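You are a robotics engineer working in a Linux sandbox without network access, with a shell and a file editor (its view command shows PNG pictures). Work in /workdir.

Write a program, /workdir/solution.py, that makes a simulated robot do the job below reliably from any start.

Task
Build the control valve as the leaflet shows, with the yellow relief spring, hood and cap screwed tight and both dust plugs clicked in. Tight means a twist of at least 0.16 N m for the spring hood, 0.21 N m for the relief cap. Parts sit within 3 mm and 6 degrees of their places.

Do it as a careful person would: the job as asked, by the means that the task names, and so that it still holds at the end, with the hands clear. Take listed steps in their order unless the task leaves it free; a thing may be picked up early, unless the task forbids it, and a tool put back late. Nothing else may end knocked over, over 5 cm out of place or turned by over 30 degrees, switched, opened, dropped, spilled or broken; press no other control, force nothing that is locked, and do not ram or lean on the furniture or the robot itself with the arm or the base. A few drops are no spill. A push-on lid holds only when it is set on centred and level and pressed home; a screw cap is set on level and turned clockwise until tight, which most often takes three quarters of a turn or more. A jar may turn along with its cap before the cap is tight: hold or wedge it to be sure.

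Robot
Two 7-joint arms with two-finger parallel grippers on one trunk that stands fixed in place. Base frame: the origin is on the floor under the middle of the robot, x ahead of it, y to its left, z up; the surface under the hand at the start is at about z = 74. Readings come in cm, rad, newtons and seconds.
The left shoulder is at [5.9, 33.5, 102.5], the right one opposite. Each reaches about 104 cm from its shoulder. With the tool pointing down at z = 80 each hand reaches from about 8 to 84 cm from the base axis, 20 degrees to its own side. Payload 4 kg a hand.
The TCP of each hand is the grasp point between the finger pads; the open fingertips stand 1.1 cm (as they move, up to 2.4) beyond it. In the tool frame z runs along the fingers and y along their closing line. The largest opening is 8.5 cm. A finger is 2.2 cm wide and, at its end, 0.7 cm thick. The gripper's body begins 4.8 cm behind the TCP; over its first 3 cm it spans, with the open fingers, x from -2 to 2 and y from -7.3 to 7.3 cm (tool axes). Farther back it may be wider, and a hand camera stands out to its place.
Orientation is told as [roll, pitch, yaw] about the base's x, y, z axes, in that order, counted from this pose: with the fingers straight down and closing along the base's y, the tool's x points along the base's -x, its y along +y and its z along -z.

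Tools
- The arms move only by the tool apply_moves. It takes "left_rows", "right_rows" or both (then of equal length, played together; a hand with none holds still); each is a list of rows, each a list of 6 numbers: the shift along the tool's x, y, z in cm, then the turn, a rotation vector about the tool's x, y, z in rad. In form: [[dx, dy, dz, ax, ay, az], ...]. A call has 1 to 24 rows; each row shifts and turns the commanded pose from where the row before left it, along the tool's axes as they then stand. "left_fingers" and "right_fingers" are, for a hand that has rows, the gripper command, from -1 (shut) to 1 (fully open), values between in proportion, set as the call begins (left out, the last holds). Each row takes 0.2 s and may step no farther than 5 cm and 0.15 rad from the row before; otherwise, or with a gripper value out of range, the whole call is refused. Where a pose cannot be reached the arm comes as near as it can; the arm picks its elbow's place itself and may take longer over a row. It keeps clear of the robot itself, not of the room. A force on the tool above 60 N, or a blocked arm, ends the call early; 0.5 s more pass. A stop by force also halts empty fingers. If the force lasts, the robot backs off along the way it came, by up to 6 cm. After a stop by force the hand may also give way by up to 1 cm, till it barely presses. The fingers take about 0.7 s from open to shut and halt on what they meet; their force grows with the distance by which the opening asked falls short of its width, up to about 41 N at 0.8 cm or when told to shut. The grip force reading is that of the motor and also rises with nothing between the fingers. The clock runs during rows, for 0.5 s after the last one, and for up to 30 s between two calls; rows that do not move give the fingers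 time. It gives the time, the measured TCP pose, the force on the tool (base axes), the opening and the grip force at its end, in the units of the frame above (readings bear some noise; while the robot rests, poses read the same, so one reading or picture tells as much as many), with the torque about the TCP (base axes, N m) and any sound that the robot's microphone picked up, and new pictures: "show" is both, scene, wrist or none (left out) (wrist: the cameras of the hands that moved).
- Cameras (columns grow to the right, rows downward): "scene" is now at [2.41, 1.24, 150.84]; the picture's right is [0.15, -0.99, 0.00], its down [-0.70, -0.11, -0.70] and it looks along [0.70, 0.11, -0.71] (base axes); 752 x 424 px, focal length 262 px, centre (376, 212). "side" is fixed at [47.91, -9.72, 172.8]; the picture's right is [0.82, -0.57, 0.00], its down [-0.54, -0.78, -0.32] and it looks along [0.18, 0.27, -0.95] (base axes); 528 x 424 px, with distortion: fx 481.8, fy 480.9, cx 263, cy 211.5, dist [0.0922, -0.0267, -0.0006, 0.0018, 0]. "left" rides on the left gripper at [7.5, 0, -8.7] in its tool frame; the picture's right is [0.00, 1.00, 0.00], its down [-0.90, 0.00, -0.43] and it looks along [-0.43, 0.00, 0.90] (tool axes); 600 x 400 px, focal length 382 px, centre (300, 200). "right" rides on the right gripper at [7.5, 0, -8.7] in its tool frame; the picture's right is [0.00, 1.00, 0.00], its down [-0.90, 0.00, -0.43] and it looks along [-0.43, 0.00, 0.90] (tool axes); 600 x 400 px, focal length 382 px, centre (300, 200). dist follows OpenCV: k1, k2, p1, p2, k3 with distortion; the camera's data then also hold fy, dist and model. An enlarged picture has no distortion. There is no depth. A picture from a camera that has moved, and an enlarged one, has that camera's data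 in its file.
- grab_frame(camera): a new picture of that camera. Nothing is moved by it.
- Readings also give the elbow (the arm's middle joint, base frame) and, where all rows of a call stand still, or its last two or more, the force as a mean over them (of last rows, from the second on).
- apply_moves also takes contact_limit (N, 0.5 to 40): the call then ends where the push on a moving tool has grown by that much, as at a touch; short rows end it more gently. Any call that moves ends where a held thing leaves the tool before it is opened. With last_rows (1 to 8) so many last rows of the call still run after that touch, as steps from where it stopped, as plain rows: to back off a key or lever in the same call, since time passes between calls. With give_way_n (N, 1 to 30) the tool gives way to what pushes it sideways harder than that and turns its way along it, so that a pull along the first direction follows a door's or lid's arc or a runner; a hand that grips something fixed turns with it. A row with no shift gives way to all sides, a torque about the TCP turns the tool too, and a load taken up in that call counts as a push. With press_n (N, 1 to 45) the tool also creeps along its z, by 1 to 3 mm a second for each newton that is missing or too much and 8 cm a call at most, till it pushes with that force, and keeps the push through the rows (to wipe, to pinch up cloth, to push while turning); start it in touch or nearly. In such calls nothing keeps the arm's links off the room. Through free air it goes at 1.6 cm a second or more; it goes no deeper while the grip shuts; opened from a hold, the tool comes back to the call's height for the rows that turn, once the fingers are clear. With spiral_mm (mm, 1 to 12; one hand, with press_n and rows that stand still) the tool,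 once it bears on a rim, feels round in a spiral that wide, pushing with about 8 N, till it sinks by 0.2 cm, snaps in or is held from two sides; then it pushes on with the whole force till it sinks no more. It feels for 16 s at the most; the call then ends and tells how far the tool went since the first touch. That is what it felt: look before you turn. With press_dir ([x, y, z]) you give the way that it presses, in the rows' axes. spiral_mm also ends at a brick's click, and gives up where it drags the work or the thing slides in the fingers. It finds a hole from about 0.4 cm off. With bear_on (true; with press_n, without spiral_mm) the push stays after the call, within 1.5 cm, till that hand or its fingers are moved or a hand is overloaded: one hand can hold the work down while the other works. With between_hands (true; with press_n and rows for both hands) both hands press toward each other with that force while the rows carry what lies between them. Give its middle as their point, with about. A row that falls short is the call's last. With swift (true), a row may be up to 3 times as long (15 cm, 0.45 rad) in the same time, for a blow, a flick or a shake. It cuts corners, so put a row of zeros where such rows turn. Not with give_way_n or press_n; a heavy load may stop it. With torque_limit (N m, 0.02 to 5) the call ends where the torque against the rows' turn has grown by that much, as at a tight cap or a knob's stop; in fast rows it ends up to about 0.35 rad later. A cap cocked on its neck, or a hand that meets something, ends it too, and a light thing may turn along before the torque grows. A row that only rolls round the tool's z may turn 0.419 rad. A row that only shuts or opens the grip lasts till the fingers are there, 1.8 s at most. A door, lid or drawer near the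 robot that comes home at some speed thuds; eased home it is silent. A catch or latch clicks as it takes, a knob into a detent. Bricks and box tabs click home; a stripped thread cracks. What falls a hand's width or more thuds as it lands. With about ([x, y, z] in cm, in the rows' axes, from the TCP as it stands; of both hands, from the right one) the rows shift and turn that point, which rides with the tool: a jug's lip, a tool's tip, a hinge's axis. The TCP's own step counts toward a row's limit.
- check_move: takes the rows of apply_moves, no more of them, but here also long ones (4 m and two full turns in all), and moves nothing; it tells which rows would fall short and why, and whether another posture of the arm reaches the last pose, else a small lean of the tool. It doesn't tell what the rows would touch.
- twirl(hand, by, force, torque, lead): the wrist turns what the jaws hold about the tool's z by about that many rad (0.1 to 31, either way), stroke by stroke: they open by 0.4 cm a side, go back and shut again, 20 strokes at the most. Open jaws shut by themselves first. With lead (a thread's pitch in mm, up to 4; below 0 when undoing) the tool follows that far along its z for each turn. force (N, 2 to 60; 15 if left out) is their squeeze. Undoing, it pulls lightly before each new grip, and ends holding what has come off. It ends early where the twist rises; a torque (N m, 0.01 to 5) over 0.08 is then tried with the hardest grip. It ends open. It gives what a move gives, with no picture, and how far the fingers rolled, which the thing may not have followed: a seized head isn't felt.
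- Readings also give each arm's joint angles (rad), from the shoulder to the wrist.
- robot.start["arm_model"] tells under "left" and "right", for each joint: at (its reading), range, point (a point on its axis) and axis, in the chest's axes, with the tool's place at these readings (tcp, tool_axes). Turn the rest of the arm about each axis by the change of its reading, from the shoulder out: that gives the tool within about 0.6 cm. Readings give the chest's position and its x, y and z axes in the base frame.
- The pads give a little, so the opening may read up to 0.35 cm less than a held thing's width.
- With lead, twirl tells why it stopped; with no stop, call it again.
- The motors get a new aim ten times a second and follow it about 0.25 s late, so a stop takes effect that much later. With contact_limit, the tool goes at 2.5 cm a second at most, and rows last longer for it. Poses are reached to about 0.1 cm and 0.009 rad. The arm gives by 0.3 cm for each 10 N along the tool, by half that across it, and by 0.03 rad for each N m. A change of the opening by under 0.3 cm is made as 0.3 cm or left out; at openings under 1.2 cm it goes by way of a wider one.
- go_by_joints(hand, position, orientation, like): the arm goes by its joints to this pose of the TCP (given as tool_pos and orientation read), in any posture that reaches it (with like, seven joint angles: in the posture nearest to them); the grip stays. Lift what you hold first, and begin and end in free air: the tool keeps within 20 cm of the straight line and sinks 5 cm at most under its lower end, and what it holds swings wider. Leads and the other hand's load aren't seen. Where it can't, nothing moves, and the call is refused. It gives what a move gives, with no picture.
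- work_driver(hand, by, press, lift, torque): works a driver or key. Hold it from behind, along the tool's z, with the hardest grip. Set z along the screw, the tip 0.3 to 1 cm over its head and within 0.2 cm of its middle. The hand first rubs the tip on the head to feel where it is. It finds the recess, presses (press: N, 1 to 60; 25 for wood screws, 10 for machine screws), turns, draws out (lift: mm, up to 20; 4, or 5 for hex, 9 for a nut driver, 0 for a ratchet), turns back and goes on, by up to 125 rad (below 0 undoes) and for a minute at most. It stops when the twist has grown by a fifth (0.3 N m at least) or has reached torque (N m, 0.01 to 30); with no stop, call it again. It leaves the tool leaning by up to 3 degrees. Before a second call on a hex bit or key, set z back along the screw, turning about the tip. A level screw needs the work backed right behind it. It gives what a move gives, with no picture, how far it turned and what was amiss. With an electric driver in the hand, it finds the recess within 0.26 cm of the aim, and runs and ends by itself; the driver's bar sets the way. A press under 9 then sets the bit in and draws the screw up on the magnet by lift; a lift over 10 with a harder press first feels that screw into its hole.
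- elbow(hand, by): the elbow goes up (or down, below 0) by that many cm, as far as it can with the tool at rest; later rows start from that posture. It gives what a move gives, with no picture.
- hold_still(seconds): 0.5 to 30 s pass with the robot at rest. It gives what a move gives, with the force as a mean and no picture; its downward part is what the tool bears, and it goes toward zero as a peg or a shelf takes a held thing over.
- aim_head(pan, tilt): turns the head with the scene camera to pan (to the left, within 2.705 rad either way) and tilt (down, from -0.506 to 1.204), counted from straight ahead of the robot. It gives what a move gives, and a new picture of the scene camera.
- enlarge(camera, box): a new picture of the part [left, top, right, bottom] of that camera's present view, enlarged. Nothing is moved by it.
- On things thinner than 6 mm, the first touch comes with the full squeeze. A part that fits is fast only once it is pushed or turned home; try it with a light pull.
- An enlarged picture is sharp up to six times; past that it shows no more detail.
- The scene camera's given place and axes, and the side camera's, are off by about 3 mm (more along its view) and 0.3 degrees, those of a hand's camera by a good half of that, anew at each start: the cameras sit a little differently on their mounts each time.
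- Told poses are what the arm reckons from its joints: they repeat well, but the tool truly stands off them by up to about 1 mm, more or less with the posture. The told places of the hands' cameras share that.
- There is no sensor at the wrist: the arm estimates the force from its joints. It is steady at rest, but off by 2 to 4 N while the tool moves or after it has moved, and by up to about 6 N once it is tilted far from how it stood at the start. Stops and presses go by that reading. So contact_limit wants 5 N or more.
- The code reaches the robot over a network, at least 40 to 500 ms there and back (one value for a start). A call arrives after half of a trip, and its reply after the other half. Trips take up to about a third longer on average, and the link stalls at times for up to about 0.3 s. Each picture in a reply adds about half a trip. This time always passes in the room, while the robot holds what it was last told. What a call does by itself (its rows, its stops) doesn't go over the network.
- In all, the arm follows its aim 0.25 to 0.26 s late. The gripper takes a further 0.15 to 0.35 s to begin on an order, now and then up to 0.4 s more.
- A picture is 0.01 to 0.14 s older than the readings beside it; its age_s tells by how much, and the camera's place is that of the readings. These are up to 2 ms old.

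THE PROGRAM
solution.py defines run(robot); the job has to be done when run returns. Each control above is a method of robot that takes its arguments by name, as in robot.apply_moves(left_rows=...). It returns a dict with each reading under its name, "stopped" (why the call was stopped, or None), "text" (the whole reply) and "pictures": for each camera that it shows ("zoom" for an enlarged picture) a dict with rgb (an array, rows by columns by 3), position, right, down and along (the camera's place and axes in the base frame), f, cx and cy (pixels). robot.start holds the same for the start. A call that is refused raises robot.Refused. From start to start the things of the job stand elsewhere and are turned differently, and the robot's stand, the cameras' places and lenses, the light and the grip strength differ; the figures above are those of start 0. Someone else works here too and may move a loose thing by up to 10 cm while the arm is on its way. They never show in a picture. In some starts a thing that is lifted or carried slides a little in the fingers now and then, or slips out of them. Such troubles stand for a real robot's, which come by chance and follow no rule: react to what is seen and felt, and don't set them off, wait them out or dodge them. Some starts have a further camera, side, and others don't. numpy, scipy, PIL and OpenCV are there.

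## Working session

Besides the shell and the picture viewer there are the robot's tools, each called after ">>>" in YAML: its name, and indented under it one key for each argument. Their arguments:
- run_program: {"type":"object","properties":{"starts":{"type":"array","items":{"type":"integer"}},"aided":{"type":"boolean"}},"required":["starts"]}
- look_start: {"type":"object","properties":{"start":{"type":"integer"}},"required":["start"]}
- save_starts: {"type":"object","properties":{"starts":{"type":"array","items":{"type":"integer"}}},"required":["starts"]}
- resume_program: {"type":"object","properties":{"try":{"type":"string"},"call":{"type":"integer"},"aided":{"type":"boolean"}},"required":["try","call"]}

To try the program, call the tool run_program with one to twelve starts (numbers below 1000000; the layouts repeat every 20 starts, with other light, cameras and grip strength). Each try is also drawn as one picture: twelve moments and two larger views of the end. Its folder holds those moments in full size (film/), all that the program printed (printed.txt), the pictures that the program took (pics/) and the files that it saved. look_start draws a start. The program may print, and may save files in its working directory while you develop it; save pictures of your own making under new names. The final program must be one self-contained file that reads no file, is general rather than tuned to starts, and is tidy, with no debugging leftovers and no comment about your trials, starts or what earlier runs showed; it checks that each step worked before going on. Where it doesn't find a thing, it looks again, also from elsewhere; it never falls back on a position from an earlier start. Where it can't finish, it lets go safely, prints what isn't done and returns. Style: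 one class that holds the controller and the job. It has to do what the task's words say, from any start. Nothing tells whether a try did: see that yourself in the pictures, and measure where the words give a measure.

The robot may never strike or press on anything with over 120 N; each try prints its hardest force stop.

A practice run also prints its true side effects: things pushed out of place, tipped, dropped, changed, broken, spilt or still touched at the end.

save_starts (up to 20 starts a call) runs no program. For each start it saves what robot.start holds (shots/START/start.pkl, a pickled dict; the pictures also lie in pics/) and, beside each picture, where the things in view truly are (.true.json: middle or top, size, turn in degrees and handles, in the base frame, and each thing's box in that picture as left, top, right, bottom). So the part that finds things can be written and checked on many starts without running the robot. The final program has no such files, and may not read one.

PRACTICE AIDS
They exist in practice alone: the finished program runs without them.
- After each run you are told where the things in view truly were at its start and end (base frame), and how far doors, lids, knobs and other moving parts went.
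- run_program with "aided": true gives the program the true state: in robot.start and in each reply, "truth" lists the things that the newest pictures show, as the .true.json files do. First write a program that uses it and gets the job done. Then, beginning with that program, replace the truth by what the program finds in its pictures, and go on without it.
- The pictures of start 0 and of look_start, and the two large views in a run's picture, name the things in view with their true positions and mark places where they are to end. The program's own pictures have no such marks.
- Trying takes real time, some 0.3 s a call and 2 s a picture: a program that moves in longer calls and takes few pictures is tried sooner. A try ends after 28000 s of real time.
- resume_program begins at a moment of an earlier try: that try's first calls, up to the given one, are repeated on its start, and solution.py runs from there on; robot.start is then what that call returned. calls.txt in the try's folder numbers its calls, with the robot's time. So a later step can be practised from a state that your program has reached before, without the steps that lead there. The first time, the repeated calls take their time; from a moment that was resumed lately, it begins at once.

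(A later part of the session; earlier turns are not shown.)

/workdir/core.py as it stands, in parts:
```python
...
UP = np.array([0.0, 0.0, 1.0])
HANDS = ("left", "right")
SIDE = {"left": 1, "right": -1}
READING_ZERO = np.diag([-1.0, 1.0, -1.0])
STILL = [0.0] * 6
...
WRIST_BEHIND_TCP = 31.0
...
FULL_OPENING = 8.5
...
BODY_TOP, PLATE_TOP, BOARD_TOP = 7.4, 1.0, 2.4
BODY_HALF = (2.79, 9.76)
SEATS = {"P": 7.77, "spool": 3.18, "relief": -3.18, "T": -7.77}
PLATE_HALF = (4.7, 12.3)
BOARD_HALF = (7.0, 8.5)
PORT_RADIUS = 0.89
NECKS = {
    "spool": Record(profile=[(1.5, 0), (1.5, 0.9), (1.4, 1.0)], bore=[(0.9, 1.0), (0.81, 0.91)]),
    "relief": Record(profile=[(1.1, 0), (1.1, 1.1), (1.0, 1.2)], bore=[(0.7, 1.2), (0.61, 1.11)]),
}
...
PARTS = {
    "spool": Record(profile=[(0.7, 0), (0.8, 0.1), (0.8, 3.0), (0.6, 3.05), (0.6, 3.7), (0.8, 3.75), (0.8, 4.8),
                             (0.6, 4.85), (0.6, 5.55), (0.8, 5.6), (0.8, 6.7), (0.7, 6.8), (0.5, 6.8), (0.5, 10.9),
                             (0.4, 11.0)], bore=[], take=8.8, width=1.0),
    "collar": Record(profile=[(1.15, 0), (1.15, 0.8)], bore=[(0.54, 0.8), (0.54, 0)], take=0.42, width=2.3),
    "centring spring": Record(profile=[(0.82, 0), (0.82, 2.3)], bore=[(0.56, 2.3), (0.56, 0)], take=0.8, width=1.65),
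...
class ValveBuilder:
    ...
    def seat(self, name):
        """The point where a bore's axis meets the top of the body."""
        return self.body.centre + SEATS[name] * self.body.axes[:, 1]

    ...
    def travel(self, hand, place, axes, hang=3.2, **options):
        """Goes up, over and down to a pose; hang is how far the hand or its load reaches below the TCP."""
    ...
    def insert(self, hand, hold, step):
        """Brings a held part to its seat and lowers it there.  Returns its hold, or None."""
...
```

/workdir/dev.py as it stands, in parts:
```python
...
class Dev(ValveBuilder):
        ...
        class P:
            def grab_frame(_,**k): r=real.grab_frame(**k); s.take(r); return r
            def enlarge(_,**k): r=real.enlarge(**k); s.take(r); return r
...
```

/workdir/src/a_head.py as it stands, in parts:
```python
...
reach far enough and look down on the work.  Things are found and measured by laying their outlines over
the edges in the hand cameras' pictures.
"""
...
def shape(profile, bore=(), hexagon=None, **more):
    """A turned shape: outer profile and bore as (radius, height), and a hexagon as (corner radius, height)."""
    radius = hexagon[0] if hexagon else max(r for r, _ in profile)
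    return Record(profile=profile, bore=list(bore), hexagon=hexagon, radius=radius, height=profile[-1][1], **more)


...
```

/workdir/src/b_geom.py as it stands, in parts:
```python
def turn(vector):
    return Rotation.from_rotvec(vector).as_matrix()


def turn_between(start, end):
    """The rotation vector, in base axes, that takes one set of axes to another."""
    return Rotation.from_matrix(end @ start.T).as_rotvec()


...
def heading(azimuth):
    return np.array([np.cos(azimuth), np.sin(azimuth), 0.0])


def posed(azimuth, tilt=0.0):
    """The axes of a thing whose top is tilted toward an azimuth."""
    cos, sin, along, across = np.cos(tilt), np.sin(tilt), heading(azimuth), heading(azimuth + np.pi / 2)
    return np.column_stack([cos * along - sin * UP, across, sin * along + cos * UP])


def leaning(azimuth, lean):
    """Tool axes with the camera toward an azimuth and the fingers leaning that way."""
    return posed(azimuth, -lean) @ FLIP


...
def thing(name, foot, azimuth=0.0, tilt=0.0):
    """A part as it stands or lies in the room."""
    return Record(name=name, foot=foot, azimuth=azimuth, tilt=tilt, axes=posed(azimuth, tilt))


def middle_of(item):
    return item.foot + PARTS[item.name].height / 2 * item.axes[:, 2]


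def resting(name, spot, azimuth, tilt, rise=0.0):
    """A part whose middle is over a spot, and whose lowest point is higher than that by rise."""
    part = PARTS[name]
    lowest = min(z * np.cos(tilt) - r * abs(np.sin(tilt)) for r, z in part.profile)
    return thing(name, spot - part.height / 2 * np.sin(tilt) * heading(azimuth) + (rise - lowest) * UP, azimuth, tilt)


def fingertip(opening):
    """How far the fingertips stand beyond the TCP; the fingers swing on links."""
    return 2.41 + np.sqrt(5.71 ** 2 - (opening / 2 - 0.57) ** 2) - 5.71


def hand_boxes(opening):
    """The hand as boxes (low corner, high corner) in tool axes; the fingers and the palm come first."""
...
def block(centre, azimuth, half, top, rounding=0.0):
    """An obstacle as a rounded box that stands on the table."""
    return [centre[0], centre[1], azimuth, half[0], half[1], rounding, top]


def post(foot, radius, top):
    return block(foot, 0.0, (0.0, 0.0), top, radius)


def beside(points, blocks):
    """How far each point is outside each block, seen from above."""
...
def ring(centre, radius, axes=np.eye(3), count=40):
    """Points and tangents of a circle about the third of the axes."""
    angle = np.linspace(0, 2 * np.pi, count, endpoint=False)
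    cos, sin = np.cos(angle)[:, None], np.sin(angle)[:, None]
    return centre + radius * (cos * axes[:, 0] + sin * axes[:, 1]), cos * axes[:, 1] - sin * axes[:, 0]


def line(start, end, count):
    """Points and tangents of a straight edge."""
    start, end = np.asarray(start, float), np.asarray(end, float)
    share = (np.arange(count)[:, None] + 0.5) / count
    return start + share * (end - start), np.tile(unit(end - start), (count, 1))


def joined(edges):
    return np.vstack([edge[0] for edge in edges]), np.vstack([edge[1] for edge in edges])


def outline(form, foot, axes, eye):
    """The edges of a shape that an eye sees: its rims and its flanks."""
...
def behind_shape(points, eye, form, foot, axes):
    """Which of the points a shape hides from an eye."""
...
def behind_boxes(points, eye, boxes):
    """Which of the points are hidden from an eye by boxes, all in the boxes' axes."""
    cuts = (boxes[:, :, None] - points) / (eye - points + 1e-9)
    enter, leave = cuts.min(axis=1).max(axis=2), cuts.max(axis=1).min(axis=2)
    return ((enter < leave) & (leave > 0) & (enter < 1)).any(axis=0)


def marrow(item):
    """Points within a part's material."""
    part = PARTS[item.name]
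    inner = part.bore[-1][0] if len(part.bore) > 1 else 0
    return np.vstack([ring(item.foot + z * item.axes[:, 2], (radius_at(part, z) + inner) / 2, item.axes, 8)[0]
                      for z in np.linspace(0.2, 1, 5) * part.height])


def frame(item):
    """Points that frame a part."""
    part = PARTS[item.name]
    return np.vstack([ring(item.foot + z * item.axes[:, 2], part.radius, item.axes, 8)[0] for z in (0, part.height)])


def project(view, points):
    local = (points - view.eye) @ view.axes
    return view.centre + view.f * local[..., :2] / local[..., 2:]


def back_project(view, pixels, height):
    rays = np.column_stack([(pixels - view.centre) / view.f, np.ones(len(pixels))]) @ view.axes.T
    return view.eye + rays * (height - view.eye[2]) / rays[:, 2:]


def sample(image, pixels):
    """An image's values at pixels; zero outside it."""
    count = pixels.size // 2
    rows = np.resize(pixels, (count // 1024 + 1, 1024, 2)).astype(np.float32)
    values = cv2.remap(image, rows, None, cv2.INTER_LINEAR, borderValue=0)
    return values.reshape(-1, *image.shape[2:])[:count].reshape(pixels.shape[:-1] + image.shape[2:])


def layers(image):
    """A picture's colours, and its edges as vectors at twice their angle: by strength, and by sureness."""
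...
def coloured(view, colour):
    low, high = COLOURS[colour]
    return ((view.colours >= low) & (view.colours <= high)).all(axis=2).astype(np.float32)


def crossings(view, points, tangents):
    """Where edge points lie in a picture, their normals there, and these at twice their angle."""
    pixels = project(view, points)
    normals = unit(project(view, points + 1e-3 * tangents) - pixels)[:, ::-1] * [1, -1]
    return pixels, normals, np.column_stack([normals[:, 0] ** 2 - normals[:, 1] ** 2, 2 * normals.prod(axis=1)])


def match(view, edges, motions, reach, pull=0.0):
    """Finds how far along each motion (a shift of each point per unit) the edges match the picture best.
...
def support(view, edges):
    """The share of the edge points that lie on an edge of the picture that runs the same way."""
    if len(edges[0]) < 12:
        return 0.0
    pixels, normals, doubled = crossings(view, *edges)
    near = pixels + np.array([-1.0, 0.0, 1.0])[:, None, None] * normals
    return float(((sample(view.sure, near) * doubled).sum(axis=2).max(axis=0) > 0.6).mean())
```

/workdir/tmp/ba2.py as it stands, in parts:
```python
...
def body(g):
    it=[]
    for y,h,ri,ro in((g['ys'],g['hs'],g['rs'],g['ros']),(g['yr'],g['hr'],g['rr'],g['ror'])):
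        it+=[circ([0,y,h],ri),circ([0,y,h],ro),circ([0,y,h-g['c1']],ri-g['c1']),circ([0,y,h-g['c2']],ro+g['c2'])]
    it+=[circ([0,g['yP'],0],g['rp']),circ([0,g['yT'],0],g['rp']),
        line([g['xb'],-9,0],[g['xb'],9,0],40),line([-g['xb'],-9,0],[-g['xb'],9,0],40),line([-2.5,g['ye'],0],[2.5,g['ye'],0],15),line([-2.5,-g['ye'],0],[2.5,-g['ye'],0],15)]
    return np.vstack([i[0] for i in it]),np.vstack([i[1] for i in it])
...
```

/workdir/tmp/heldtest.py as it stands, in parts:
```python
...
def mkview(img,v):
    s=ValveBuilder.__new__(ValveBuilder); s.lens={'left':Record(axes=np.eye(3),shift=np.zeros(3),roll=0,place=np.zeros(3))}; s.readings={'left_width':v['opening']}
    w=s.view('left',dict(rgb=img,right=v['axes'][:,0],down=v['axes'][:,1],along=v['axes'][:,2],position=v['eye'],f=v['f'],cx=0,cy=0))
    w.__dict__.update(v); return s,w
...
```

View /workdir/tmp/m.png

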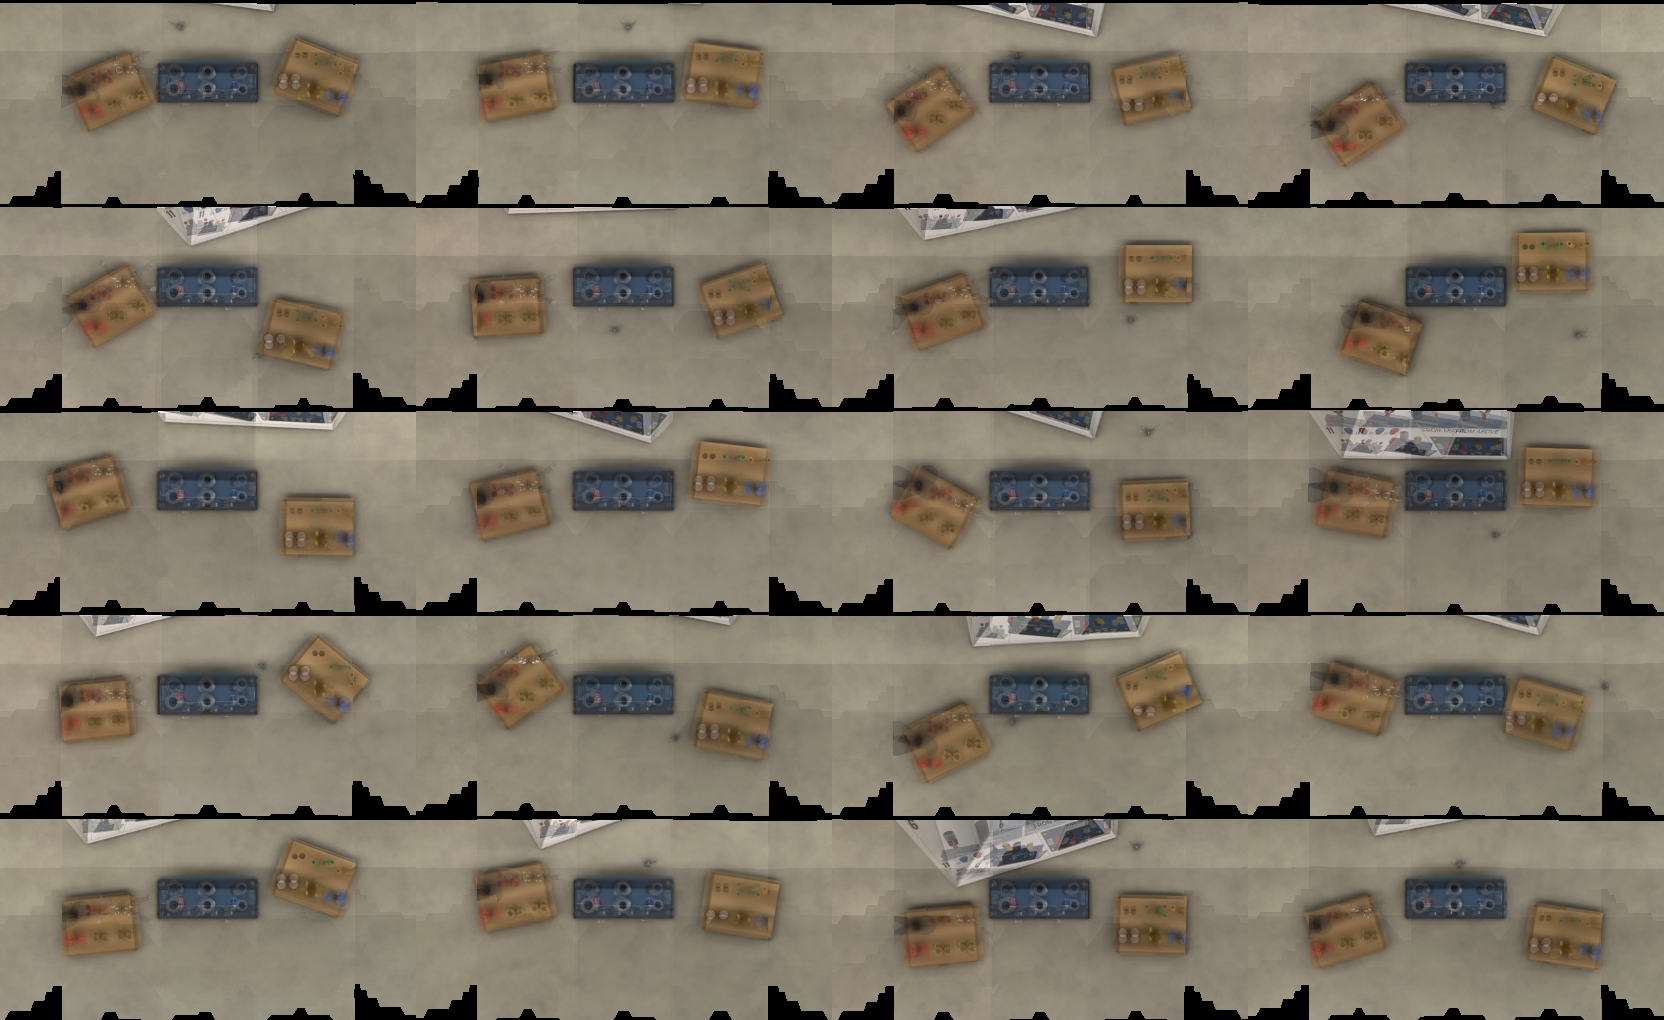

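```bash
cd /workdir && cat > src/c_move.py <<'E'


class Unfinished(Exception):
    """The job cannot be taken any further."""


class ValveBuilder:
    def __init__(self, robot):
        self.robot = robot
        self.readings = dict(robot.start)
        self.aim, self.lens, self.shoulder = {}, {}, {}
        for hand in HANDS:
            place, axes = self.aim[hand] = self.pose(hand)
            self.shoulder[hand] = np.add(robot.start["chest position"], robot.start["arm_model"][hand]["point"][1])
            picture = robot.start["pictures"][hand]
            told = np.column_stack([picture[key] for key in ("right", "down", "along")])
            self.lens[hand] = Record(place=axes.T @ (picture["position"] - place),
                                     axes=Rotation.from_matrix(axes.T @ told).as_matrix(),
                                     f=picture["f"], size=np.array(picture["rgb"].shape[1::-1]),
                                     shift=np.zeros(3), roll=0.0, gain=np.ones(3))
        self.body, self.table = None, TABLE_ABOUT
        self.boards, self.leaflet, self.pegs, self.loose, self.fitted = [], [], [], [], []

    # ------------------------------------------------------------------ moving

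    def call(self, control, **arguments):
        reply = getattr(self.robot, control)(**arguments)
        self.readings.update(reply)
        return reply

    def pose(self, hand):
        axes = Rotation.from_euler("xyz", self.readings[hand + "_orientation"]).as_matrix() @ READING_ZERO
        return np.array(self.readings[hand + "_tool_pos"]), axes

    def opening(self, hand):
        return self.readings[hand + "_width"]

    def force(self, hand):
        return np.array(self.readings[hand + "_wrist_force"])

    def follow(self, hand, poses, step=3.0, swing=0.1, rest=0, **options):
        """Goes through poses in straight lines, then rests for some rows.  False if the arm was stopped."""
        place, axes = self.aim[hand]
        rows = []
        for next_place, next_axes in poses:
            shift, spin = next_place - place, axes.T @ turn_between(axes, next_axes)
            count = int(max(1, np.ceil(np.linalg.norm(shift) / step), np.ceil(np.linalg.norm(spin) / swing)))
            rows += [np.r_[(axes @ turn(spin * i / count)).T @ shift / count, spin / count].tolist()
                     for i in range(count)]
            place, axes = next_place, next_axes
        rows += [STILL] * rest
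        for batch in np.array_split(rows, -(-len(rows) // 24)):
            if self.call("apply_moves", **{hand + "_rows": batch.tolist()}, **options)["stopped"]:
                self.aim[hand] = self.pose(hand)
                return False
        if "press_n" in options:
            self.aim[hand] = self.pose(hand)
        elif rest:
            real_place, real_axes = self.pose(hand)
            self.aim[hand] = (place + real_place) / 2, turn(turn_between(axes, real_axes) / 2) @ axes
        else:
            self.aim[hand] = place, axes
        return True

    def shift(self, hand, by, **options):
        place, axes = self.aim[hand]
        return self.follow(hand, [(place + by, axes)], **options)

    def settle(self, hand, place, axes, tolerance=0.05):
        """Comes down to a pose, and does so anew from just above until it is met closely."""
        for _ in range(4):
            self.follow(hand, [(place + 0.4 * UP, axes), (place, axes)], step=1.5, rest=2)
            if np.linalg.norm((self.pose(hand)[0] - place)[:2]) < tolerance:
                break

    def press(self, hand, force, rows=2, **options):
        """Bears straight down with a force."""
        self.follow(hand, [], rest=rows, press_n=force, press_dir=(self.pose(hand)[1].T @ -UP).tolist(), **options)

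    def fingers(self, hand, opening):
        command = float(np.clip(2 * opening / FULL_OPENING - 1, -1, 1))
        self.call("apply_moves", **{hand + "_rows": [STILL], hand + "_fingers": command})

    @staticmethod
    def home(hand):
        return np.array([46.0, 34.0 * SIDE[hand], 102.0]), leaning(0, CAMERA_DOWN)

    def take_posture(self, hand):
        """Brings an arm, elbow up and camera outward, to its place beside the work."""
        place, axes = self.home(hand)
        angles = Rotation.from_matrix(axes @ READING_ZERO).as_euler("xyz")
        self.call("go_by_joints", hand=hand, position=place.tolist(), orientation=angles.tolist(),
                  like=[0.0, 0.1, 0.0, 2.0, 0.0, 0.6, 0.0])
        self.aim[hand] = self.pose(hand)

    def stretch(self, hand, place, axes):
        """The distance from shoulder to wrist at a pose."""
        return np.linalg.norm(place - WRIST_BEHIND_TCP * axes[:, 2] - self.shoulder[hand])
E
cat > src/d_see.py <<'E'

    # ------------------------------------------------------------------ seeing

    def look(self, hand, at=None, margin=0.8):
        """A view from a hand's camera; with points to look at, enlarged as far as it holds them all."""
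        lens = self.lens[hand]
        zoom = 1
        if at is not None:
            place, axes = self.pose(hand)
            plain = Record(eye=place + axes @ (lens.place + lens.shift), axes=axes @ lens.axes,
                           f=lens.f, centre=lens.size / 2)
            pixels = project(plain, at)
            border = margin * lens.f / np.linalg.norm(at - plain.eye, axis=1).min()
            zoom = min(3, *(lens.size / (np.ptp(pixels, axis=0) + 2 * border)))
        if zoom > 1.1:
            half = lens.size / zoom / 2
            middle = np.clip((pixels.min(axis=0) + pixels.max(axis=0)) / 2, half, lens.size - half)
            reply = self.robot.enlarge(camera=hand, box=np.r_[middle - half, middle + half].round().tolist())
        else:
            reply = self.robot.grab_frame(camera=hand)
        picture = next(iter(reply["pictures"].values()))
        told = np.column_stack([picture[key] for key in ("right", "down", "along")])
        tool_axes = told @ lens.axes.T
        return Record(f=picture["f"], centre=np.array([picture["cx"], picture["cy"]]) - 0.5,
                      eye=picture["position"] + tool_axes @ lens.shift, axes=told @ turn(lens.roll * UP),
                      tool=picture["position"] - tool_axes @ lens.place, tool_axes=tool_axes,
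                      opening=self.opening(hand), **layers((picture["rgb"] * lens.gain).astype(np.float32)))

    def calibrate(self, hand):
        """Finds how the camera sits on its mount and how it tints, from the way it shows the fingers."""
        lens = self.lens[hand]
        self.fingers(hand, 5.0)
        view = self.look(hand)
        corner = np.array([0, view.opening / 2, fingertip(view.opening)])

        def on_fingers(*marks):
            points, tangents = joined([line(*((corner + mark) * [1, side, 1]), 20)
                                       for mark in marks for side in (1, -1)])
            return view.tool + points @ view.tool_axes.T, tangents @ view.tool_axes.T

        edges = on_fingers(((1.05, 0.167, -3.4), (1.05, 0.167, -0.5)), ((1.05, 0.676, -3.4), (1.05, 0.676, -0.5)),
                           ((1.05, 0.27, -3.613), (1.05, 0.58, -3.613)), ((0.75, 0.1, 0.292), (0.75, 0.58, 0.292)),
                           ((-1.15, 0.015, -2.1), (-1.15, 0.015, -0.5)))
        motions = [*-view.tool_axes.T, np.cross(edges[0] - view.eye, view.axes[:, 2])]
        found = match(view, edges, motions, [0.6, 0.6, 0.8, 0.012], pull=0.02)
        view.eye, view.axes = view.eye + view.tool_axes @ found[:3], view.axes @ turn(found[3] * UP)
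        if support(view, edges) < 0.6:
            return False
        pads = on_fingers(((1.05, 0.42, -3.0), (1.05, 0.42, -0.6)))[0]
        lens.shift, lens.roll = lens.shift + found[:3], lens.roll + found[3]
        lens.gain = lens.gain * 100 / np.median(sample(view.image, project(view, pads)), axis=0)
        return True

    def visible(self, view, points, slack=0.0):
        """Which of the points lie in the picture, hidden neither by the fingers nor by the body or a board."""
        pixels = project(view, points)
        border = 2 + slack * view.f / np.linalg.norm(points - view.eye, axis=1, keepdims=True)
        clear = ((pixels > border) & (pixels < np.array(view.image.shape[1::-1]) - 1 - border)).all(axis=1)
        solids = [(view.tool, view.tool_axes, hand_boxes(view.opening)[:11] + [[-slack / 2], [slack / 2]])]
        solids += [(np.array([x, y, top - 0.1]), posed(azimuth), np.array([[(-a, -b, -10), (a, b, 0)]]))
                   for x, y, azimuth, a, b, _, top in self.bearers()]
        for origin, axes, boxes in solids:
            clear[clear] = ~behind_boxes((points[clear] - origin) @ axes, (view.eye - origin) @ axes, boxes)
        return clear

    def shown(self, view, edges, covers, slack=0.0):
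        """Those of the edge points that a view shows, with some parts in the way."""
        points, tangents = edges
        clear = self.visible(view, points, slack)
        for cover in covers:
            clear &= ~behind_shape(points, view.eye, PARTS[cover.name], cover.foot, cover.axes)
        return points[clear], tangents[clear]

    def part_edges(self, view, item, covers=()):
        return self.shown(view, outline(PARTS[item.name], item.foot, item.axes, view.eye), covers)

    def fit_resting(self, view, item, reach):
        """A part that stands or lies near a guess as a view shows it, and how well the view bears that out."""
        part = PARTS[item.name]
        swing = 0.3 if item.tilt % np.pi or part.hexagon else 0.0
        for far, spin in ((reach, swing), (0.15, swing / 5)):
            edges, middle = self.part_edges(view, item), middle_of(item)
            found = match(view, edges, [*np.eye(3)[:2], np.cross(UP, edges[0] - middle)], [far, far, spin])
            foot = middle + turn(found[2] * UP) @ (item.foot - middle) + [*found[:2], 0]
            item = thing(item.name, foot, item.azimuth + found[2], item.tilt)
        tint = sample(coloured(view, part.colour), project(view, marrow(item))).mean()
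        return item, support(view, self.part_edges(view, item)) * (tint > 0.1)

    # ------------------------------------------------------------------ the valve body

    def seat(self, name):
        """The point where a bore's axis meets the top of the body."""
        return self.body.centre + SEATS[name] * heading(self.body.azimuth + np.pi / 2)

    def body_edges(self, view, covers):
        corners = [self.body.centre + posed(self.body.azimuth) @ [x * BODY_HALF[0], y * BODY_HALF[1], 0]
                   for x, y in ((1, 1), (1, -1), (-1, -1), (-1, 1))]
        edges = [line(corners[i - 1], corners[i], 40 if i % 2 else 16) for i in range(4)]
        edges += [ring(self.seat(port), PORT_RADIUS) for port in "PT"]
        edges += [outline(neck, self.seat(name), np.eye(3), view.eye) for name, neck in NECKS.items()]
        return self.shown(view, joined(edges), self.fitted + covers, 0.2)

    def fit_body(self, view, reach, rise=0.0, swing=0.0, covers=()):
        """Moves the body's model onto a view if that bears it out; rise and swing free its height and its turn."""
        before = self.body
        edges = self.body_edges(view, list(covers))
        found = match(view, edges, [*np.eye(3), np.cross(UP, edges[0] - before.centre)], [reach, reach, rise, swing])
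        self.body = Record(centre=before.centre + found[:3], azimuth=before.azimuth + found[3])
        borne = support(view, self.body_edges(view, list(covers)))
        if borne < 0.4:
            self.body = before
        self.table = self.body.centre[2] - BODY_TOP
        return borne

    def look_down(self, hand, x, y, height):
        """A view from straight above a point."""
        self.travel(hand, np.array([x - 3.0, y, self.table + height - 11.0]), leaning(0, CAMERA_DOWN), rest=2)
        return self.look(hand)

    def find_body(self):
        for hand, x, y in (("left", 63, 10), ("right", 63, -15), ("left", 50, 30), ("left", 70, 5), ("right", 50, -30)):
            view = self.look_down(hand, x, y, 41)
            paint = cv2.morphologyEx(coloured(view, "paint").astype(np.uint8), cv2.MORPH_CLOSE, np.ones((7, 7)))
            for patch in patches(paint, 1500)[:2]:
                points = back_project(view, patch, self.table + BODY_TOP)
                centre, azimuth = rectangle(points)
                self.body = Record(centre=np.r_[centre, self.table + BODY_TOP], azimuth=azimuth)
                close = self.look_down(hand, centre[0] - 4, centre[1], 31)
                if self.fit_body(close, 1.5, 1.5, 0.06) > 0.5 and self.fit_body(close, 0.15, 0.3, 0.01) > 0.8:
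                    return
                self.body, self.table = None, TABLE_ABOUT
        raise Unfinished("the valve body was not found")
E
cat >> src/b_geom.py <<'E'


def patches(mask, least):
    """The pixels of each connected patch of a mask that has at least so many, the largest first."""
    count, labels, stats, _ = cv2.connectedComponentsWithStats(mask.astype(np.uint8))
    return [np.argwhere(labels == label)[:, ::-1] for label in sorted(range(1, count), key=lambda k: -stats[k, 4])
            if stats[label, 4] >= least]


def rectangle(points):
    """The centre of the least rectangle round points, and the azimuth of its short side, away from the robot."""
    centre, size, degrees = cv2.minAreaRect(points[:, :2].astype(np.float32))
    return np.array(centre), (np.radians(degrees + 90 * (size[0] > size[1])) + np.pi / 2) % np.pi - np.pi / 2
E
cat > src/e_survey.py <<'E'

    # ------------------------------------------------------------------ finding the parts

    def bearers(self):
        """The blocks that a part can rest on."""
        if self.body is None:
            return []
        centre, azimuth = self.body.centre, self.body.azimuth
        return [block(centre, azimuth, BODY_HALF, centre[2]),
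                block(centre, azimuth, PLATE_HALF, self.table + PLATE_TOP)] + self.boards

    def on_ground(self, points):
        """Points brought to the height of what lies under them."""
        blocks = np.array(self.bearers())
        heights = np.where(beside(points, blocks) < 0, blocks[:, 6], self.table).max(axis=1)
        return np.column_stack([points[:, :2], heights])

    def grid(self, height):
        """Points all over the working area, at a height over the table."""
        x, y = np.meshgrid(np.arange(-30, 20, CELL), np.arange(-55, 55, CELL), indexing="ij")
        return np.dstack([x, y, np.full_like(x, height - BODY_TOP)]) + self.body.centre

    def areas(self, views, masks, height, share, least):
        """The areas at a height, of at least some cm2, that a share of the views' masks agree on."""
        grid = self.grid(height)
        points = grid.reshape(-1, 3)
        votes, voters = np.zeros((2, len(points)))
        for view, mask in zip(views, masks):
            clear = self.visible(view, points, 0.6)
            votes[clear] += sample(mask, project(view, points[clear]))
            voters += clear
        agreed = (votes > share * voters) & (beside(points, self.bearers()).min(axis=1) > 0.5)
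        agreed = cv2.morphologyEx(agreed.reshape(grid.shape[:2]).astype(np.uint8), cv2.MORPH_OPEN, np.ones((2, 2)))
        return [grid[patch[:, 1], patch[:, 0]] for patch in patches(agreed, least / CELL ** 2)]

    def find_boards(self, views):
        self.boards = []
        areas = self.areas(views, [coloured(view, "wood") for view in views], BOARD_TOP, 0.6, 100)
        self.boards = [block(*rectangle(area), BOARD_HALF, self.table + BOARD_TOP) for area in areas]

    def find_leaflet(self, views):
        """The leaflet leans back from its lower edge, and is kept clear of as a flight of steps."""
        masks = []
        for view in views:
            saturation = view.colours[..., 1]
            masks.append((np.abs(saturation - np.median(saturation[:200])) > 0.05).astype(np.float32))
        areas = [area for area in self.areas(views, masks, 0, 0.8, 8) if area[:, 0].max() > self.body.centre[0] + 17]
        self.leaflet = []
        if not areas:
            return
        corners = cv2.approxPolyDP(cv2.convexHull(np.vstack(areas)[:, :2].astype(np.float32)), 0.6, True)[:, 0]
        start, end = max(zip(corners, np.roll(corners, -1, axis=0)), key=lambda edge: edge[0][1] - edge[1][1])
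        azimuth = np.arctan2(end[0] - start[0], start[1] - end[1])
        for height in np.arange(0, LEAFLET_TOP, 2.0):
            centre = (start + end) / 2 + (LEAFLET_LEAN * height + 10) * heading(azimuth)[:2]
            self.leaflet.append(block(centre, azimuth, (10, np.linalg.norm(end - start) / 2), self.table + height + 2))

    def scan(self, views, name, tilt, rise):
        """Tries a part all over the working area.  Returns the likeliest places as (score, part)."""
        part = PARTS[name]
        spots = self.on_ground(self.grid(0).reshape(-1, 3))
        taken = self.leaflet[:1] + [post(middle_of(item), PARTS[item.name].radius, 0) for item in self.loose]
        taken += [post(self.seat(neck), 1.5, 0) for neck in NECKS]
        spots = spots[beside(spots, taken).min(axis=1) > 0.3]
        model = resting(name, np.zeros(3), 0.0, tilt, rise)
        masks = [coloured(view, part.colour) for view in views]
        hints = [sample(cv2.dilate(mask, np.ones((1 + int(25 * part.radius),) * 2)),
                        project(view, spots + middle_of(model))) for view, mask in zip(views, masks)]
        hinted = np.any(hints, axis=0)
        spots, hints = spots[hinted], np.array(hints)[:, hinted]
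        ends = middle_of(model)[2] + np.array([-0.3, 0.5]) * part.height * abs(np.cos(tilt))
        weights = np.array([self.visible(view, spots + max(ends[0], 0) * UP, part.radius)
                            & self.visible(view, spots + ends[1] * UP, part.radius) for view in views])
        likely = (weights * hints).sum(axis=0) > 0.6 * weights.sum(axis=0)
        spots, weights = spots[likely], weights[:, likely]
        fields = [cv2.GaussianBlur(view.sure, (0, 0), 1.2) for view in views]
        if tilt % np.pi:
            azimuths = np.linspace(0, 2 * np.pi, max(int(6 * part.height), 20), endpoint=False)
        else:
            azimuths = np.linspace(0, np.pi / 3, 5 if part.hexagon else 1, endpoint=False)
        tiles = np.unique(spots[:, :2] // 4, axis=0, return_inverse=True)[1].ravel()
        found = []
        for tile in np.unique(tiles):
            here, seen = spots[tiles == tile], weights[:, tiles == tile]
            scores = np.zeros((len(azimuths), len(here)))
            middle = here.mean(axis=0)
            for score, azimuth in zip(scores, azimuths):
                item = resting(name, middle, azimuth, tilt, rise)
                for view, field, mask, clear in zip(views, fields, masks, seen):
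                    if clear.any():
                        points, tangents = outline(part, item.foot, item.axes, view.eye)
                        above = points[:, 2] > middle[2] - 0.01
                        doubled = crossings(view, points[above], tangents[above])[2]
                        offsets = here[clear, None] - middle
                        edged = (sample(field, project(view, points[above] + offsets)) * doubled).sum(axis=2)
                        tinted = sample(mask, project(view, marrow(item) + offsets)).mean(axis=1)
                        score[clear] += edged.mean(axis=1) * np.minimum(0.2 + 2 * tinted, 1)
            scores /= seen.sum(axis=0) + 0.4
            turned, cell = np.unravel_index(scores.argmax(), scores.shape)
            found.append((scores.max(), resting(name, here[cell], azimuths[turned], tilt, rise)))
        return found
E
cat > tmp/det.py <<'E'
import sys,glob,pickle,time; sys.path.insert(0,'.')
exec(''.join(open(f).read() for f in sorted(glob.glob('src/[a-e]_*.py'))))
TRUE={'spool':'valve spool','collar':'spring collar','centring spring':'centring spring','hood':'spring hood','poppet':'relief poppet','yellow spring':'yellow relief spring','green spring':'green relief spring','washer':'copper washer','cap':'relief cap','red plug':'red dust plug','blue plug':'blue dust plug'}
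def load(k):
    d=pickle.load(open(glob.glob(f'runs/01[45]_start{k}/survey.pkl')[0],'rb')); V=[]
    for x in d['views']:
        v=Record(**x); im=v.image.astype('f4'); P=np.array([[1.1,y,z] for y in(-.4,.4) for z in np.linspace(-.5,1.8,10)])
        im=im*100/np.median(sample(im,project(v,v.tool+P@v.tool_axes.T)),axis=0); v.__dict__.update(layers(im.astype('f4'))); V.append(v)
    s=ValveBuilder(Record(start=pickle.load(open(f'shots/{k}/start.pkl','rb')))); s.body=Record(centre=d['body'].centre,azimuth=0.); s.table=s.body.centre[2]-BODY_TOP
    return s,V,d['truth']
if __name__=='__main__':
  for k in map(int,sys.argv[1:]):
    s,V,T=load(k); V=V[2:]; t0=time.time()
    s.find_boards(V); s.find_leaflet(V)
    out=[]
    for b in s.boards:
        t=min(T['spool parts board']+T['relief parts board'],key=lambda t:np.hypot(t['centre'][0]-b[0],t['centre'][1]-b[1]))
        out.append(f"B{b[0]-t['centre'][0]:.1f},{b[1]-t['centre'][1]:.1f},{np.degrees(b[2])-t['yaw']-90:.0f}")
    if s.leaflet: l=s.leaflet[0]; out.append(f'L{l[0]-10*np.cos(l[2]):.0f},{l[1]-10*np.sin(l[2]):.0f},{np.degrees(l[2]):.0f},w{2*l[4]:.0f}')
    for name,p in PARTS.items():
        F=sorted([f for r in p.rises for f in s.scan(V,name,0.,r)],key=lambda f:-f[0])
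        tr=[np.r_[t['centre'][:2],t['foot_top_z'][0]] for t in T[TRUE[name]]]
        good=[max([f for f in F if np.linalg.norm(f[1].foot-t)<.6],key=lambda f:f[0],default=(0,None)) for t in tr]
        bad=max([f[0] for f in F if min(np.linalg.norm((f[1].foot-t)[:2]) for t in tr)>1.2],default=0)
        near=max([f[0] for f in F if any(np.linalg.norm((f[1].foot-t)[:2])<1.2 and abs(f[1].foot[2]-t[2])>.6 for t in tr)],default=0)
        out.append(f"{name[:3]} {min(g[0] for g in good)*100:.0f}/{bad*100:.0f}"+(f'/{near*100:.0f}' if near else ''))
        s.loose+=[g[1] for g in good if g[1]]
    print(k,*out,f'{time.time()-t0:.0f}s',flush=True)
E
(python3 tmp/det.py 0 1 2 3 4 5 6 7 8 9 > tmp/o1.txt 2>&1 &  python3 tmp/det.py 10 11 12 13 14 15 16 17 18 19 > tmp/o2.txt 2>&1; wait); cat tmp/o1.txt tmp/o2.txt
```

```text
0 B-0.0,0.1,0 B0.1,0.2,-0 L90,-1,-4,w11 hoo 53/26 cap 41/22 red 76/39 blu 70/26 col 47/28 was 68/25/51 cen 58/18 yel 58/8 gre 63/0 spo 34/28/35 pop 31/22 5s
1 B0.3,0.3,-1 B0.2,0.2,0 hoo 51/30 cap 35/24 red 68/41 blu 73/27 col 50/28 was 66/23/55 cen 62/19 yel 53/12 gre 57/6 spo 36/28/29 pop 26/27 5s
2 B0.2,0.2,-0 B0.1,0.5,1 L87,3,-13,w34 hoo 53/26 cap 32/20 red 68/45 blu 62/21 col 48/21 was 59/27/40 cen 60/17 yel 56/5 gre 59/5 spo 37/28/20 pop 20/21 6s
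3 B0.1,0.2,0 B0.2,0.5,0 L92,-2,-11,w38 hoo 52/26 cap 32/28 red 70/38 blu 70/22 col 49/40 was 60/23/49 cen 57/16 yel 53/7 gre 52/5 spo 33/26/26 pop 24/20 6s
4 B0.4,0.4,-0 B0.2,0.3,1 L86,-5,18,w28 hoo 56/28 cap 37/31 red 70/40 blu 67/27 col 44/32 was 70/25/58 cen 61/18 yel 52/10 gre 57/0 spo 36/35/34 pop 22/21 6s
5 B0.1,0.0,-1 B0.3,0.3,-0 L90,18,2,w32 hoo 51/28 cap 37/22 red 54/37 blu 67/28 col 50/26 was 69/21/55 cen 52/18 yel 54/8 gre 57/7 spo 40/31/20 pop 29/22 6s
6 B0.2,0.3,0 B0.3,0.0,0 L87,16,12,w36 hoo 55/25 cap 39/32 red 70/42 blu 58/22 col 52/42 was 66/33/50 cen 60/18 yel 44/6 gre 50/0 spo 34/30/30 pop 27/23 6s
7 B0.0,0.3,-1 B-0.1,-0.5,-0 hoo 57/21 cap 43/31 red 58/34 blu 76/23 col 40/30 was 68/16/51 cen 56/16 yel 49/8 gre 57/10 spo 31/27/32 pop 28/22 6s
8 B0.3,0.2,1 B-0.1,0.2,-0 L88,-5,-3,w42 hoo 47/25 cap 40/19 red 59/34 blu 63/24 col 41/29 was 69/19/53 cen 56/17 yel 44/8 gre 60/3 spo 31/32/22 pop 33/21 6s
9 B-0.1,0.2,0 B0.1,0.2,-0 L87,11,-17,w25 hoo 48/30 cap 44/29 red 70/37 blu 74/26 col 48/38 was 72/19/56 cen 59/17 yel 47/6 gre 54/0 spo 35/25/22 pop 29/23 6s
10 B0.0,0.3,-2 B0.2,0.2,0 L88,12,-18,w20 hoo 52/26 cap 40/24 red 69/39 blu 74/22 col 52/36 was 68/22/48 cen 64/17 yel 52/7 gre 59/0 spo 38/32/34 pop 28/27 6s
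11 B0.1,0.3,0 B0.1,0.1,0 L81,-2,-4,w13 hoo 52/26 cap 46/25 red 69/42 blu 75/28 col 51/33 was 70/23/49 cen 64/18 yel 47/7 gre 57/0 spo 42/29/31 pop 20/26 6s
12 B0.1,-0.0,-0 B-0.0,0.3,-0 L89,24,15,w17 hoo 53/28 cap 39/22 red 72/39 blu 69/28 col 52/32 was 68/22/58 cen 59/18 yel 60/12 gre 43/-0 spo 41/31/20 pop 21/23 6s
13 B0.2,0.4,-0 B-0.0,0.3,1 L90,-16,-11,w9 hoo 52/26 cap 43/23 red 66/37 blu 73/26 col 44/44 was 72/17/55 cen 53/16 yel 47/10 gre 56/0 spo 35/29/20 pop 18/22 6s
14 B0.3,0.2,-1 B0.3,0.1,-1 L85,11,3,w42 hoo 49/26 cap 33/36 red 65/40 blu 62/26 col 49/34 was 64/26/52 cen 56/17 yel 45/11 gre 61/0 spo 30/30/35 pop 20/25 6s
15 B-0.1,0.4,0 B0.1,0.3,-1 L89,3,-15,w17 hoo 51/21 cap 42/23 red 71/38 blu 81/27 col 50/26 was 66/21/51 cen 60/18 yel 58/14 gre 65/0 spo 36/35/33 pop 18/22 6s
16 B0.1,0.2,0 B0.2,0.2,0 L88,25,15,w21 hoo 55/26 cap 39/17 red 72/40 blu 69/20 col 55/33 was 67/26/48 cen 60/18 yel 44/7 gre 60/6 spo 42/27/33 pop 22/23 6s
17 B0.0,0.3,0 B0.2,0.3,-0 L87,27,20,w19 hoo 55/32 cap 37/22 red 73/46 blu 64/28 col 53/33 was 67/23/51 cen 62/19 yel 52/10 gre 67/0 spo 32/31/35 pop 27/25 6s
18 B0.1,0.3,0 B0.3,0.3,-0 L86,13,-4,w20 hoo 52/24 cap 43/18 red 69/38 blu 64/24 col 53/36 was 67/35/54 cen 59/18 yel 51/18 gre 55/0 spo 33/26/33 pop 23/24 7s
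19 B0.2,0.4,1 B0.4,0.2,-0 L89,20,10,w18 hoo 58/26 cap 40/25 red 71/45 blu 70/28 col 55/41 was 72/30/56 cen 55/18 yel 50/9 gre 56/0 spo 40/37/19 pop 24/21 6s
```

```bash
cd /workdir && cat > tmp/det2.py <<'E'
exec(open('tmp/det.py').read().split("if __name__")[0])
def rate(s,V,item):
    ok=[v for v in V if s.visible(v,frame(item)[8:],0.3).all() and s.visible(v,middle_of(item)[None]).all()]
    fits=[s.fit_resting(v,item,.35) for v in ok]
    return sum(q for _,q in fits)/(len(fits)+.3),[round(q,2) for _,q in fits]
for k in map(int,sys.argv[1:]):
    s,V,T=load(k); V=V[2:]; t0=time.time()
    s.find_boards(V); s.find_leaflet(V); out=[]
    for name,p in PARTS.items():
        tr=[np.r_[t['centre'][:2],t['foot_top_z'][0]] for t in T[TRUE[name]]]
        if name in('cap','collar','spool','poppet','washer'):
            F=sorted([f for r in p.rises for f in s.scan(V,name,0.,r)],key=lambda f:-f[0])[:10]
            R=[(*rate(s,V,f[1]),f[1],i) for i,f in enumerate(F)]
            good=[max([f for f in R if np.linalg.norm(f[2].foot-t)<.6],key=lambda f:f[0],default=(0,0,None,99)) for t in tr]
            bad=max([f for f in R if min(np.linalg.norm((f[2].foot-t)) for t in tr)>.7],key=lambda f:f[0],default=None)
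            g=min(good,key=lambda g:g[0])
            out.append(f"{name[:3]} {g[0]*100:.0f}#{g[3]}/{bad[0]*100:.0f}"+(f'{g[1]}@{(bad[2].foot-tr[0]).round(1)}{bad[1]}' if bad[0]>g[0]-.15 else '') if bad else '')
        s.loose+=[thing(name,t) for t in tr]
    print(k,*out,f'{time.time()-t0:.0f}s',flush=True)
E
export OMP_NUM_THREADS=1 OPENBLAS_NUM_THREADS=1; (python3 tmp/det2.py 0 1 2 3 4 5 6 7 8 9 > tmp/o1.txt 2>&1 &  python3 tmp/det2.py 10 11 12 13 14 15 16 17 18 19 > tmp/o2.txt 2>&1; wait); cat tmp/o1.txt tmp/o2.txt
```

```text
0 cap 71#0/43 col 79#3/62 was 91#0/91[np.float64(0.99), np.float64(0.98), np.float64(0.98), np.float64(0.97)]@[ 0.1  0.  -0.8][np.float64(0.97), np.float64(0.98), np.float64(0.98), np.float64(0.97)] spo 61#1/56[np.float64(0.8)]@[ 0.  -0.9  1.9][np.float64(0.73)] pop 64#0/53[np.float64(0.69), np.float64(0.78)]@[-10.2 -18.3   1. ][np.float64(0.48), np.float64(0.74)] 12s
1 cap 70#0/36 col 83#0/53 was 90#0/89[np.float64(0.97), np.float64(0.98), np.float64(0.97), np.float64(0.94)]@[ 0.1  0.2 -0.7][np.float64(0.96), np.float64(0.97), np.float64(0.96), np.float64(0.95)] spo 71#0/59[np.float64(0.83), np.float64(0.79)]@[ 0.  -1.2  2. ][np.float64(0.76)] pop 58#1/56[np.float64(0.7), np.float64(0.62)]@[-10.1 -10.3   1.1][np.float64(0.49), np.float64(0.81)] 12s
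2 cap 55#0/35 col 79#1/36 was 80#0/80[np.float64(0.9), np.float64(0.95)]@[ 0.3 -0.2 -0.9][np.float64(0.9), np.float64(0.95)] spo 77#0/47 pop 60#1/51[np.float64(0.81), np.float64(0.56)]@[-3.1  5.6  0.9][np.float64(0.46), np.float64(0.72)] 12s
3 cap 65#2/44 col 82#1/52 was 84#0/82[np.float64(0.99), np.float64(0.94)]@[-0.1 -0.2 -0.7][np.float64(0.97), np.float64(0.93)] spo 69#0/59[np.float64(0.78), np.float64(0.8)]@[-0.4 -0.9  2. ][np.float64(0.76)] pop 58#0/49[np.float64(0.76)]@[ 9.6 21.1  1.1][np.float64(0.45), np.float64(0.68)] 11s
4 cap 70#1/43 col 80#1/58 was 90#0/90[np.float64(0.98), np.float64(0.99), np.float64(0.98)]@[ 0.2  0.2 -0.7][np.float64(0.99), np.float64(1.0), np.float64(0.98)] spo 72#0/59[np.float64(0.8), np.float64(0.81), np.float64(0.76), np.float64(0.72)]@[ 0.3 -0.9  2. ][np.float64(0.77)] pop 55#0/54[np.float64(0.71)]@[20.8  1.9  1.1][np.float64(0.51), np.float64(0.74)] 12s
5 cap 68#0/35 col 80#0/47 was 90#0/89[np.float64(0.97), np.float64(0.97), np.float64(0.97), np.float64(0.98)]@[ 0.1  0.  -0.7][np.float64(0.95), np.float64(0.95), np.float64(0.97), np.float64(0.97)] spo 69#0/50 pop 68#0/50 11s
6 cap 69#0/50 col 82#0/55 was 89#0/89[np.float64(0.95), np.float64(0.99), np.float64(0.98), np.float64(0.9)]@[ 0.2  0.  -0.8][np.float64(0.93), np.float64(1.0), np.float64(0.98), np.float64(0.9)] spo 74#0/60[np.float64(0.82), np.float64(0.87)]@[-0.7 -0.9  1.9][np.float64(0.78)] pop 68#0/55[np.float64(0.83), np.float64(0.65), np.float64(0.73), np.float64(0.69)]@[12.1 11.7  1. ][np.float64(0.5), np.float64(0.78)] 12s
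7 cap 67#0/37 col 65#1/38 was 88#0/88[np.float64(0.93), np.float64(0.96), np.float64(0.94), np.float64(0.95)]@[ 0.1 -0.1 -0.8][np.float64(0.94), np.float64(0.92), np.float64(0.98), np.float64(0.94)] spo 52#8/53[np.float64(0.68)]@[-1.  -0.   1.9][np.float64(0.68)] pop 61#0/55[np.float64(0.68), np.float64(0.75), np.float64(0.62), np.float64(0.58)]@[15.8 19.   1. ][np.float64(0.46), np.float64(0.81)] 12s
8 cap 74#0/26 col 76#0/46 was 90#0/89[np.float64(0.96), np.float64(0.99), np.float64(0.98), np.float64(0.93)]@[ 0.  -0.1 -0.8][np.float64(0.94), np.float64(0.98), np.float64(0.98), np.float64(0.93)] spo 62#1/57[np.float64(0.71), np.float64(0.71)]@[ -0.7 -37.6  -1.4][np.float64(0.74)] pop 68#0/52 12s
9 cap 78#0/33 col 76#1/75[np.float64(0.89), np.float64(0.85)]@[-0.2  0.8  0. ][np.float64(0.86), np.float64(0.87)] was 92#3/92[np.float64(0.98), np.float64(1.0), np.float64(1.0), np.float64(0.98)]@[-0.6 -0.5  0. ][np.float64(0.98), np.float64(1.0), np.float64(0.99), np.float64(0.98)] spo 73#0/49 pop 59#0/51[np.float64(0.77)]@[ 0.9 22.6  0. ][np.float64(0.45), np.float64(0.72)] 12s
10 cap 63#0/37 col 81#1/43 was 87#0/86[np.float64(0.9), np.float64(0.95), np.float64(0.95), np.float64(0.92)]@[-0.1 -0.  -0.8][np.float64(0.91), np.float64(0.93), np.float64(0.94), np.float64(0.93)] spo 68#0/59[np.float64(0.88)]@[-0.6 -0.8  1.9][np.float64(0.77)] pop 59#0/50[np.float64(0.71), np.float64(0.65)]@[-11.1  15.6   1. ][np.float64(0.45), np.float64(0.71)] 12s
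11 cap 77#0/44 col 82#0/74[np.float64(0.84), np.float64(0.85), np.float64(0.94), np.float64(0.9)]@[ 0.3  5.4 -0.1][np.float64(0.61), np.float64(0.84), np.float64(0.92), np.float64(0.8)] was 92#0/92[np.float64(0.98), np.float64(0.99), np.float64(0.98), np.float64(0.98)]@[ 0.   0.3 -0.9][np.float64(0.98), np.float64(0.99), np.float64(0.98), np.float64(0.99)] spo 74#0/58 pop 50#3/51[np.float64(0.65)]@[ 6.9 21.1  0.9][np.float64(0.67)] 13s
12 cap 75#0/40 col 85#1/60 was 87#0/49 spo 75#0/51 pop 47#1/52[np.float64(0.61)]@[-3.5 25.1  1.2][np.float64(0.46), np.float64(0.72)] 13s
13 cap 75#0/31 col 76#0/69[np.float64(0.78), np.float64(0.81), np.float64(0.87), np.float64(0.82)]@[ -7.7 -53.4  -0.1][np.float64(0.9)] was 91#0/91[np.float64(0.97), np.float64(0.99), np.float64(0.98), np.float64(0.97)]@[ 0.1  0.1 -0.9][np.float64(0.95), np.float64(0.99), np.float64(0.98), np.float64(0.98)] spo 66#0/55[np.float64(0.73), np.float64(0.8)]@[ -4.6 -35.1  -1.5][np.float64(0.71)] pop 42#7/49[np.float64(0.54)]@[ 6.7 15.8  0.9][np.float64(0.53), np.float64(0.45), np.float64(0.64)] 13s
14 cap 55#1/46[np.float64(0.71)]@[-10.9  47.5  -0. ][np.float64(0.59)] col 79#1/67[np.float64(0.9), np.float64(0.87), np.float64(0.85)]@[ 18.9 -50.5  -0. ][np.float64(0.87)] was 83#0/83[np.float64(0.96), np.float64(0.95)]@[ 0.1 -0.1 -0.8][np.float64(0.97), np.float64(0.94)] spo 63#2/59[np.float64(0.82)]@[-0.2 -0.9  1.9][np.float64(0.77)] pop 63#2/51[np.float64(0.56), np.float64(0.66), np.float64(0.66), np.float64(0.72), np.float64(0.74)]@[ 10.6 -17.8   1. ][np.float64(0.48), np.float64(0.71)] 11s
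15 cap 63#0/39 col 79#1/43 was 89#0/89[np.float64(1.0), np.float64(1.0), np.float64(0.93)]@[ 0.1  0.2 -0.8][np.float64(1.0), np.float64(1.0), np.float64(0.95)] spo 72#2/62[np.float64(0.8), np.float64(0.85)]@[ 0.4 -0.6  1.9][np.float64(0.81)] pop 49#3/52[np.float64(0.64)]@[ 1.5 26.   1. ][np.float64(0.45), np.float64(0.74)] 11s
16 cap 74#0/47 col 84#1/48 was 89#0/89[np.float64(0.96), np.float64(0.97), np.float64(0.96), np.float64(0.96)]@[ 0.3  0.  -0.8][np.float64(0.95), np.float64(0.97), np.float64(0.95), np.float64(0.96)] spo 76#0/62[np.float64(0.87), np.float64(0.85), np.float64(0.77), np.float64(0.78)]@[-0.5 -0.9  1.9][np.float64(0.8)] pop 59#1/49[np.float64(0.77)]@[8.2 1.2 0. ][np.float64(0.45), np.float64(0.68)] 13s
17 cap 68#0/37 col 80#1/50 was 84#0/87[np.float64(0.96), np.float64(0.98)]@[ 0.3  0.8 -0. ][np.float64(0.95), np.float64(0.98), np.float64(0.93)] spo 68#1/58[np.float64(0.79), np.float64(0.77)]@[-0.1 -1.1  1.9][np.float64(0.75)] pop 62#0/52[np.float64(0.76), np.float64(0.66)]@[-5.4 -5.3  1. ][np.float64(0.46), np.float64(0.73)] 11s
18 cap 74#0/41 col 83#0/54 was 88#0/88[np.float64(0.89), np.float64(0.99), np.float64(0.98), np.float64(0.91)]@[ 0.1  0.6 -0.7][np.float64(0.87), np.float64(0.97), np.float64(0.98), np.float64(0.94)] spo 60#0/56[np.float64(0.79)]@[-0.2 -0.6  2. ][np.float64(0.73)] pop 57#1/47[np.float64(0.62), np.float64(0.7)]@[-17.   21.4   1.1][np.float64(0.51), np.float64(0.49), np.float64(0.54)] 12s
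19 cap 77#0/34 col 82#2/68[np.float64(0.92), np.float64(0.85), np.float64(0.88), np.float64(0.87)]@[  3.3 -54.9   0.1][np.float64(0.88)] was 90#0/90[np.float64(0.95), np.float64(0.98), np.float64(0.98), np.float64(0.95)]@[-0.   0.3 -0.7][np.float64(0.96), np.float64(0.97), np.float64(0.98), np.float64(0.97)] spo 71#0/57[np.float64(0.86), np.float64(0.77)]@[  6.6 -35.   -1.3][np.float64(0.74)] pop 59#0/52[np.float64(0.68), np.float64(0.68)]@[-4.9 12.6  1.1][np.float64(0.46), np.float64(0.74)] 12s
```

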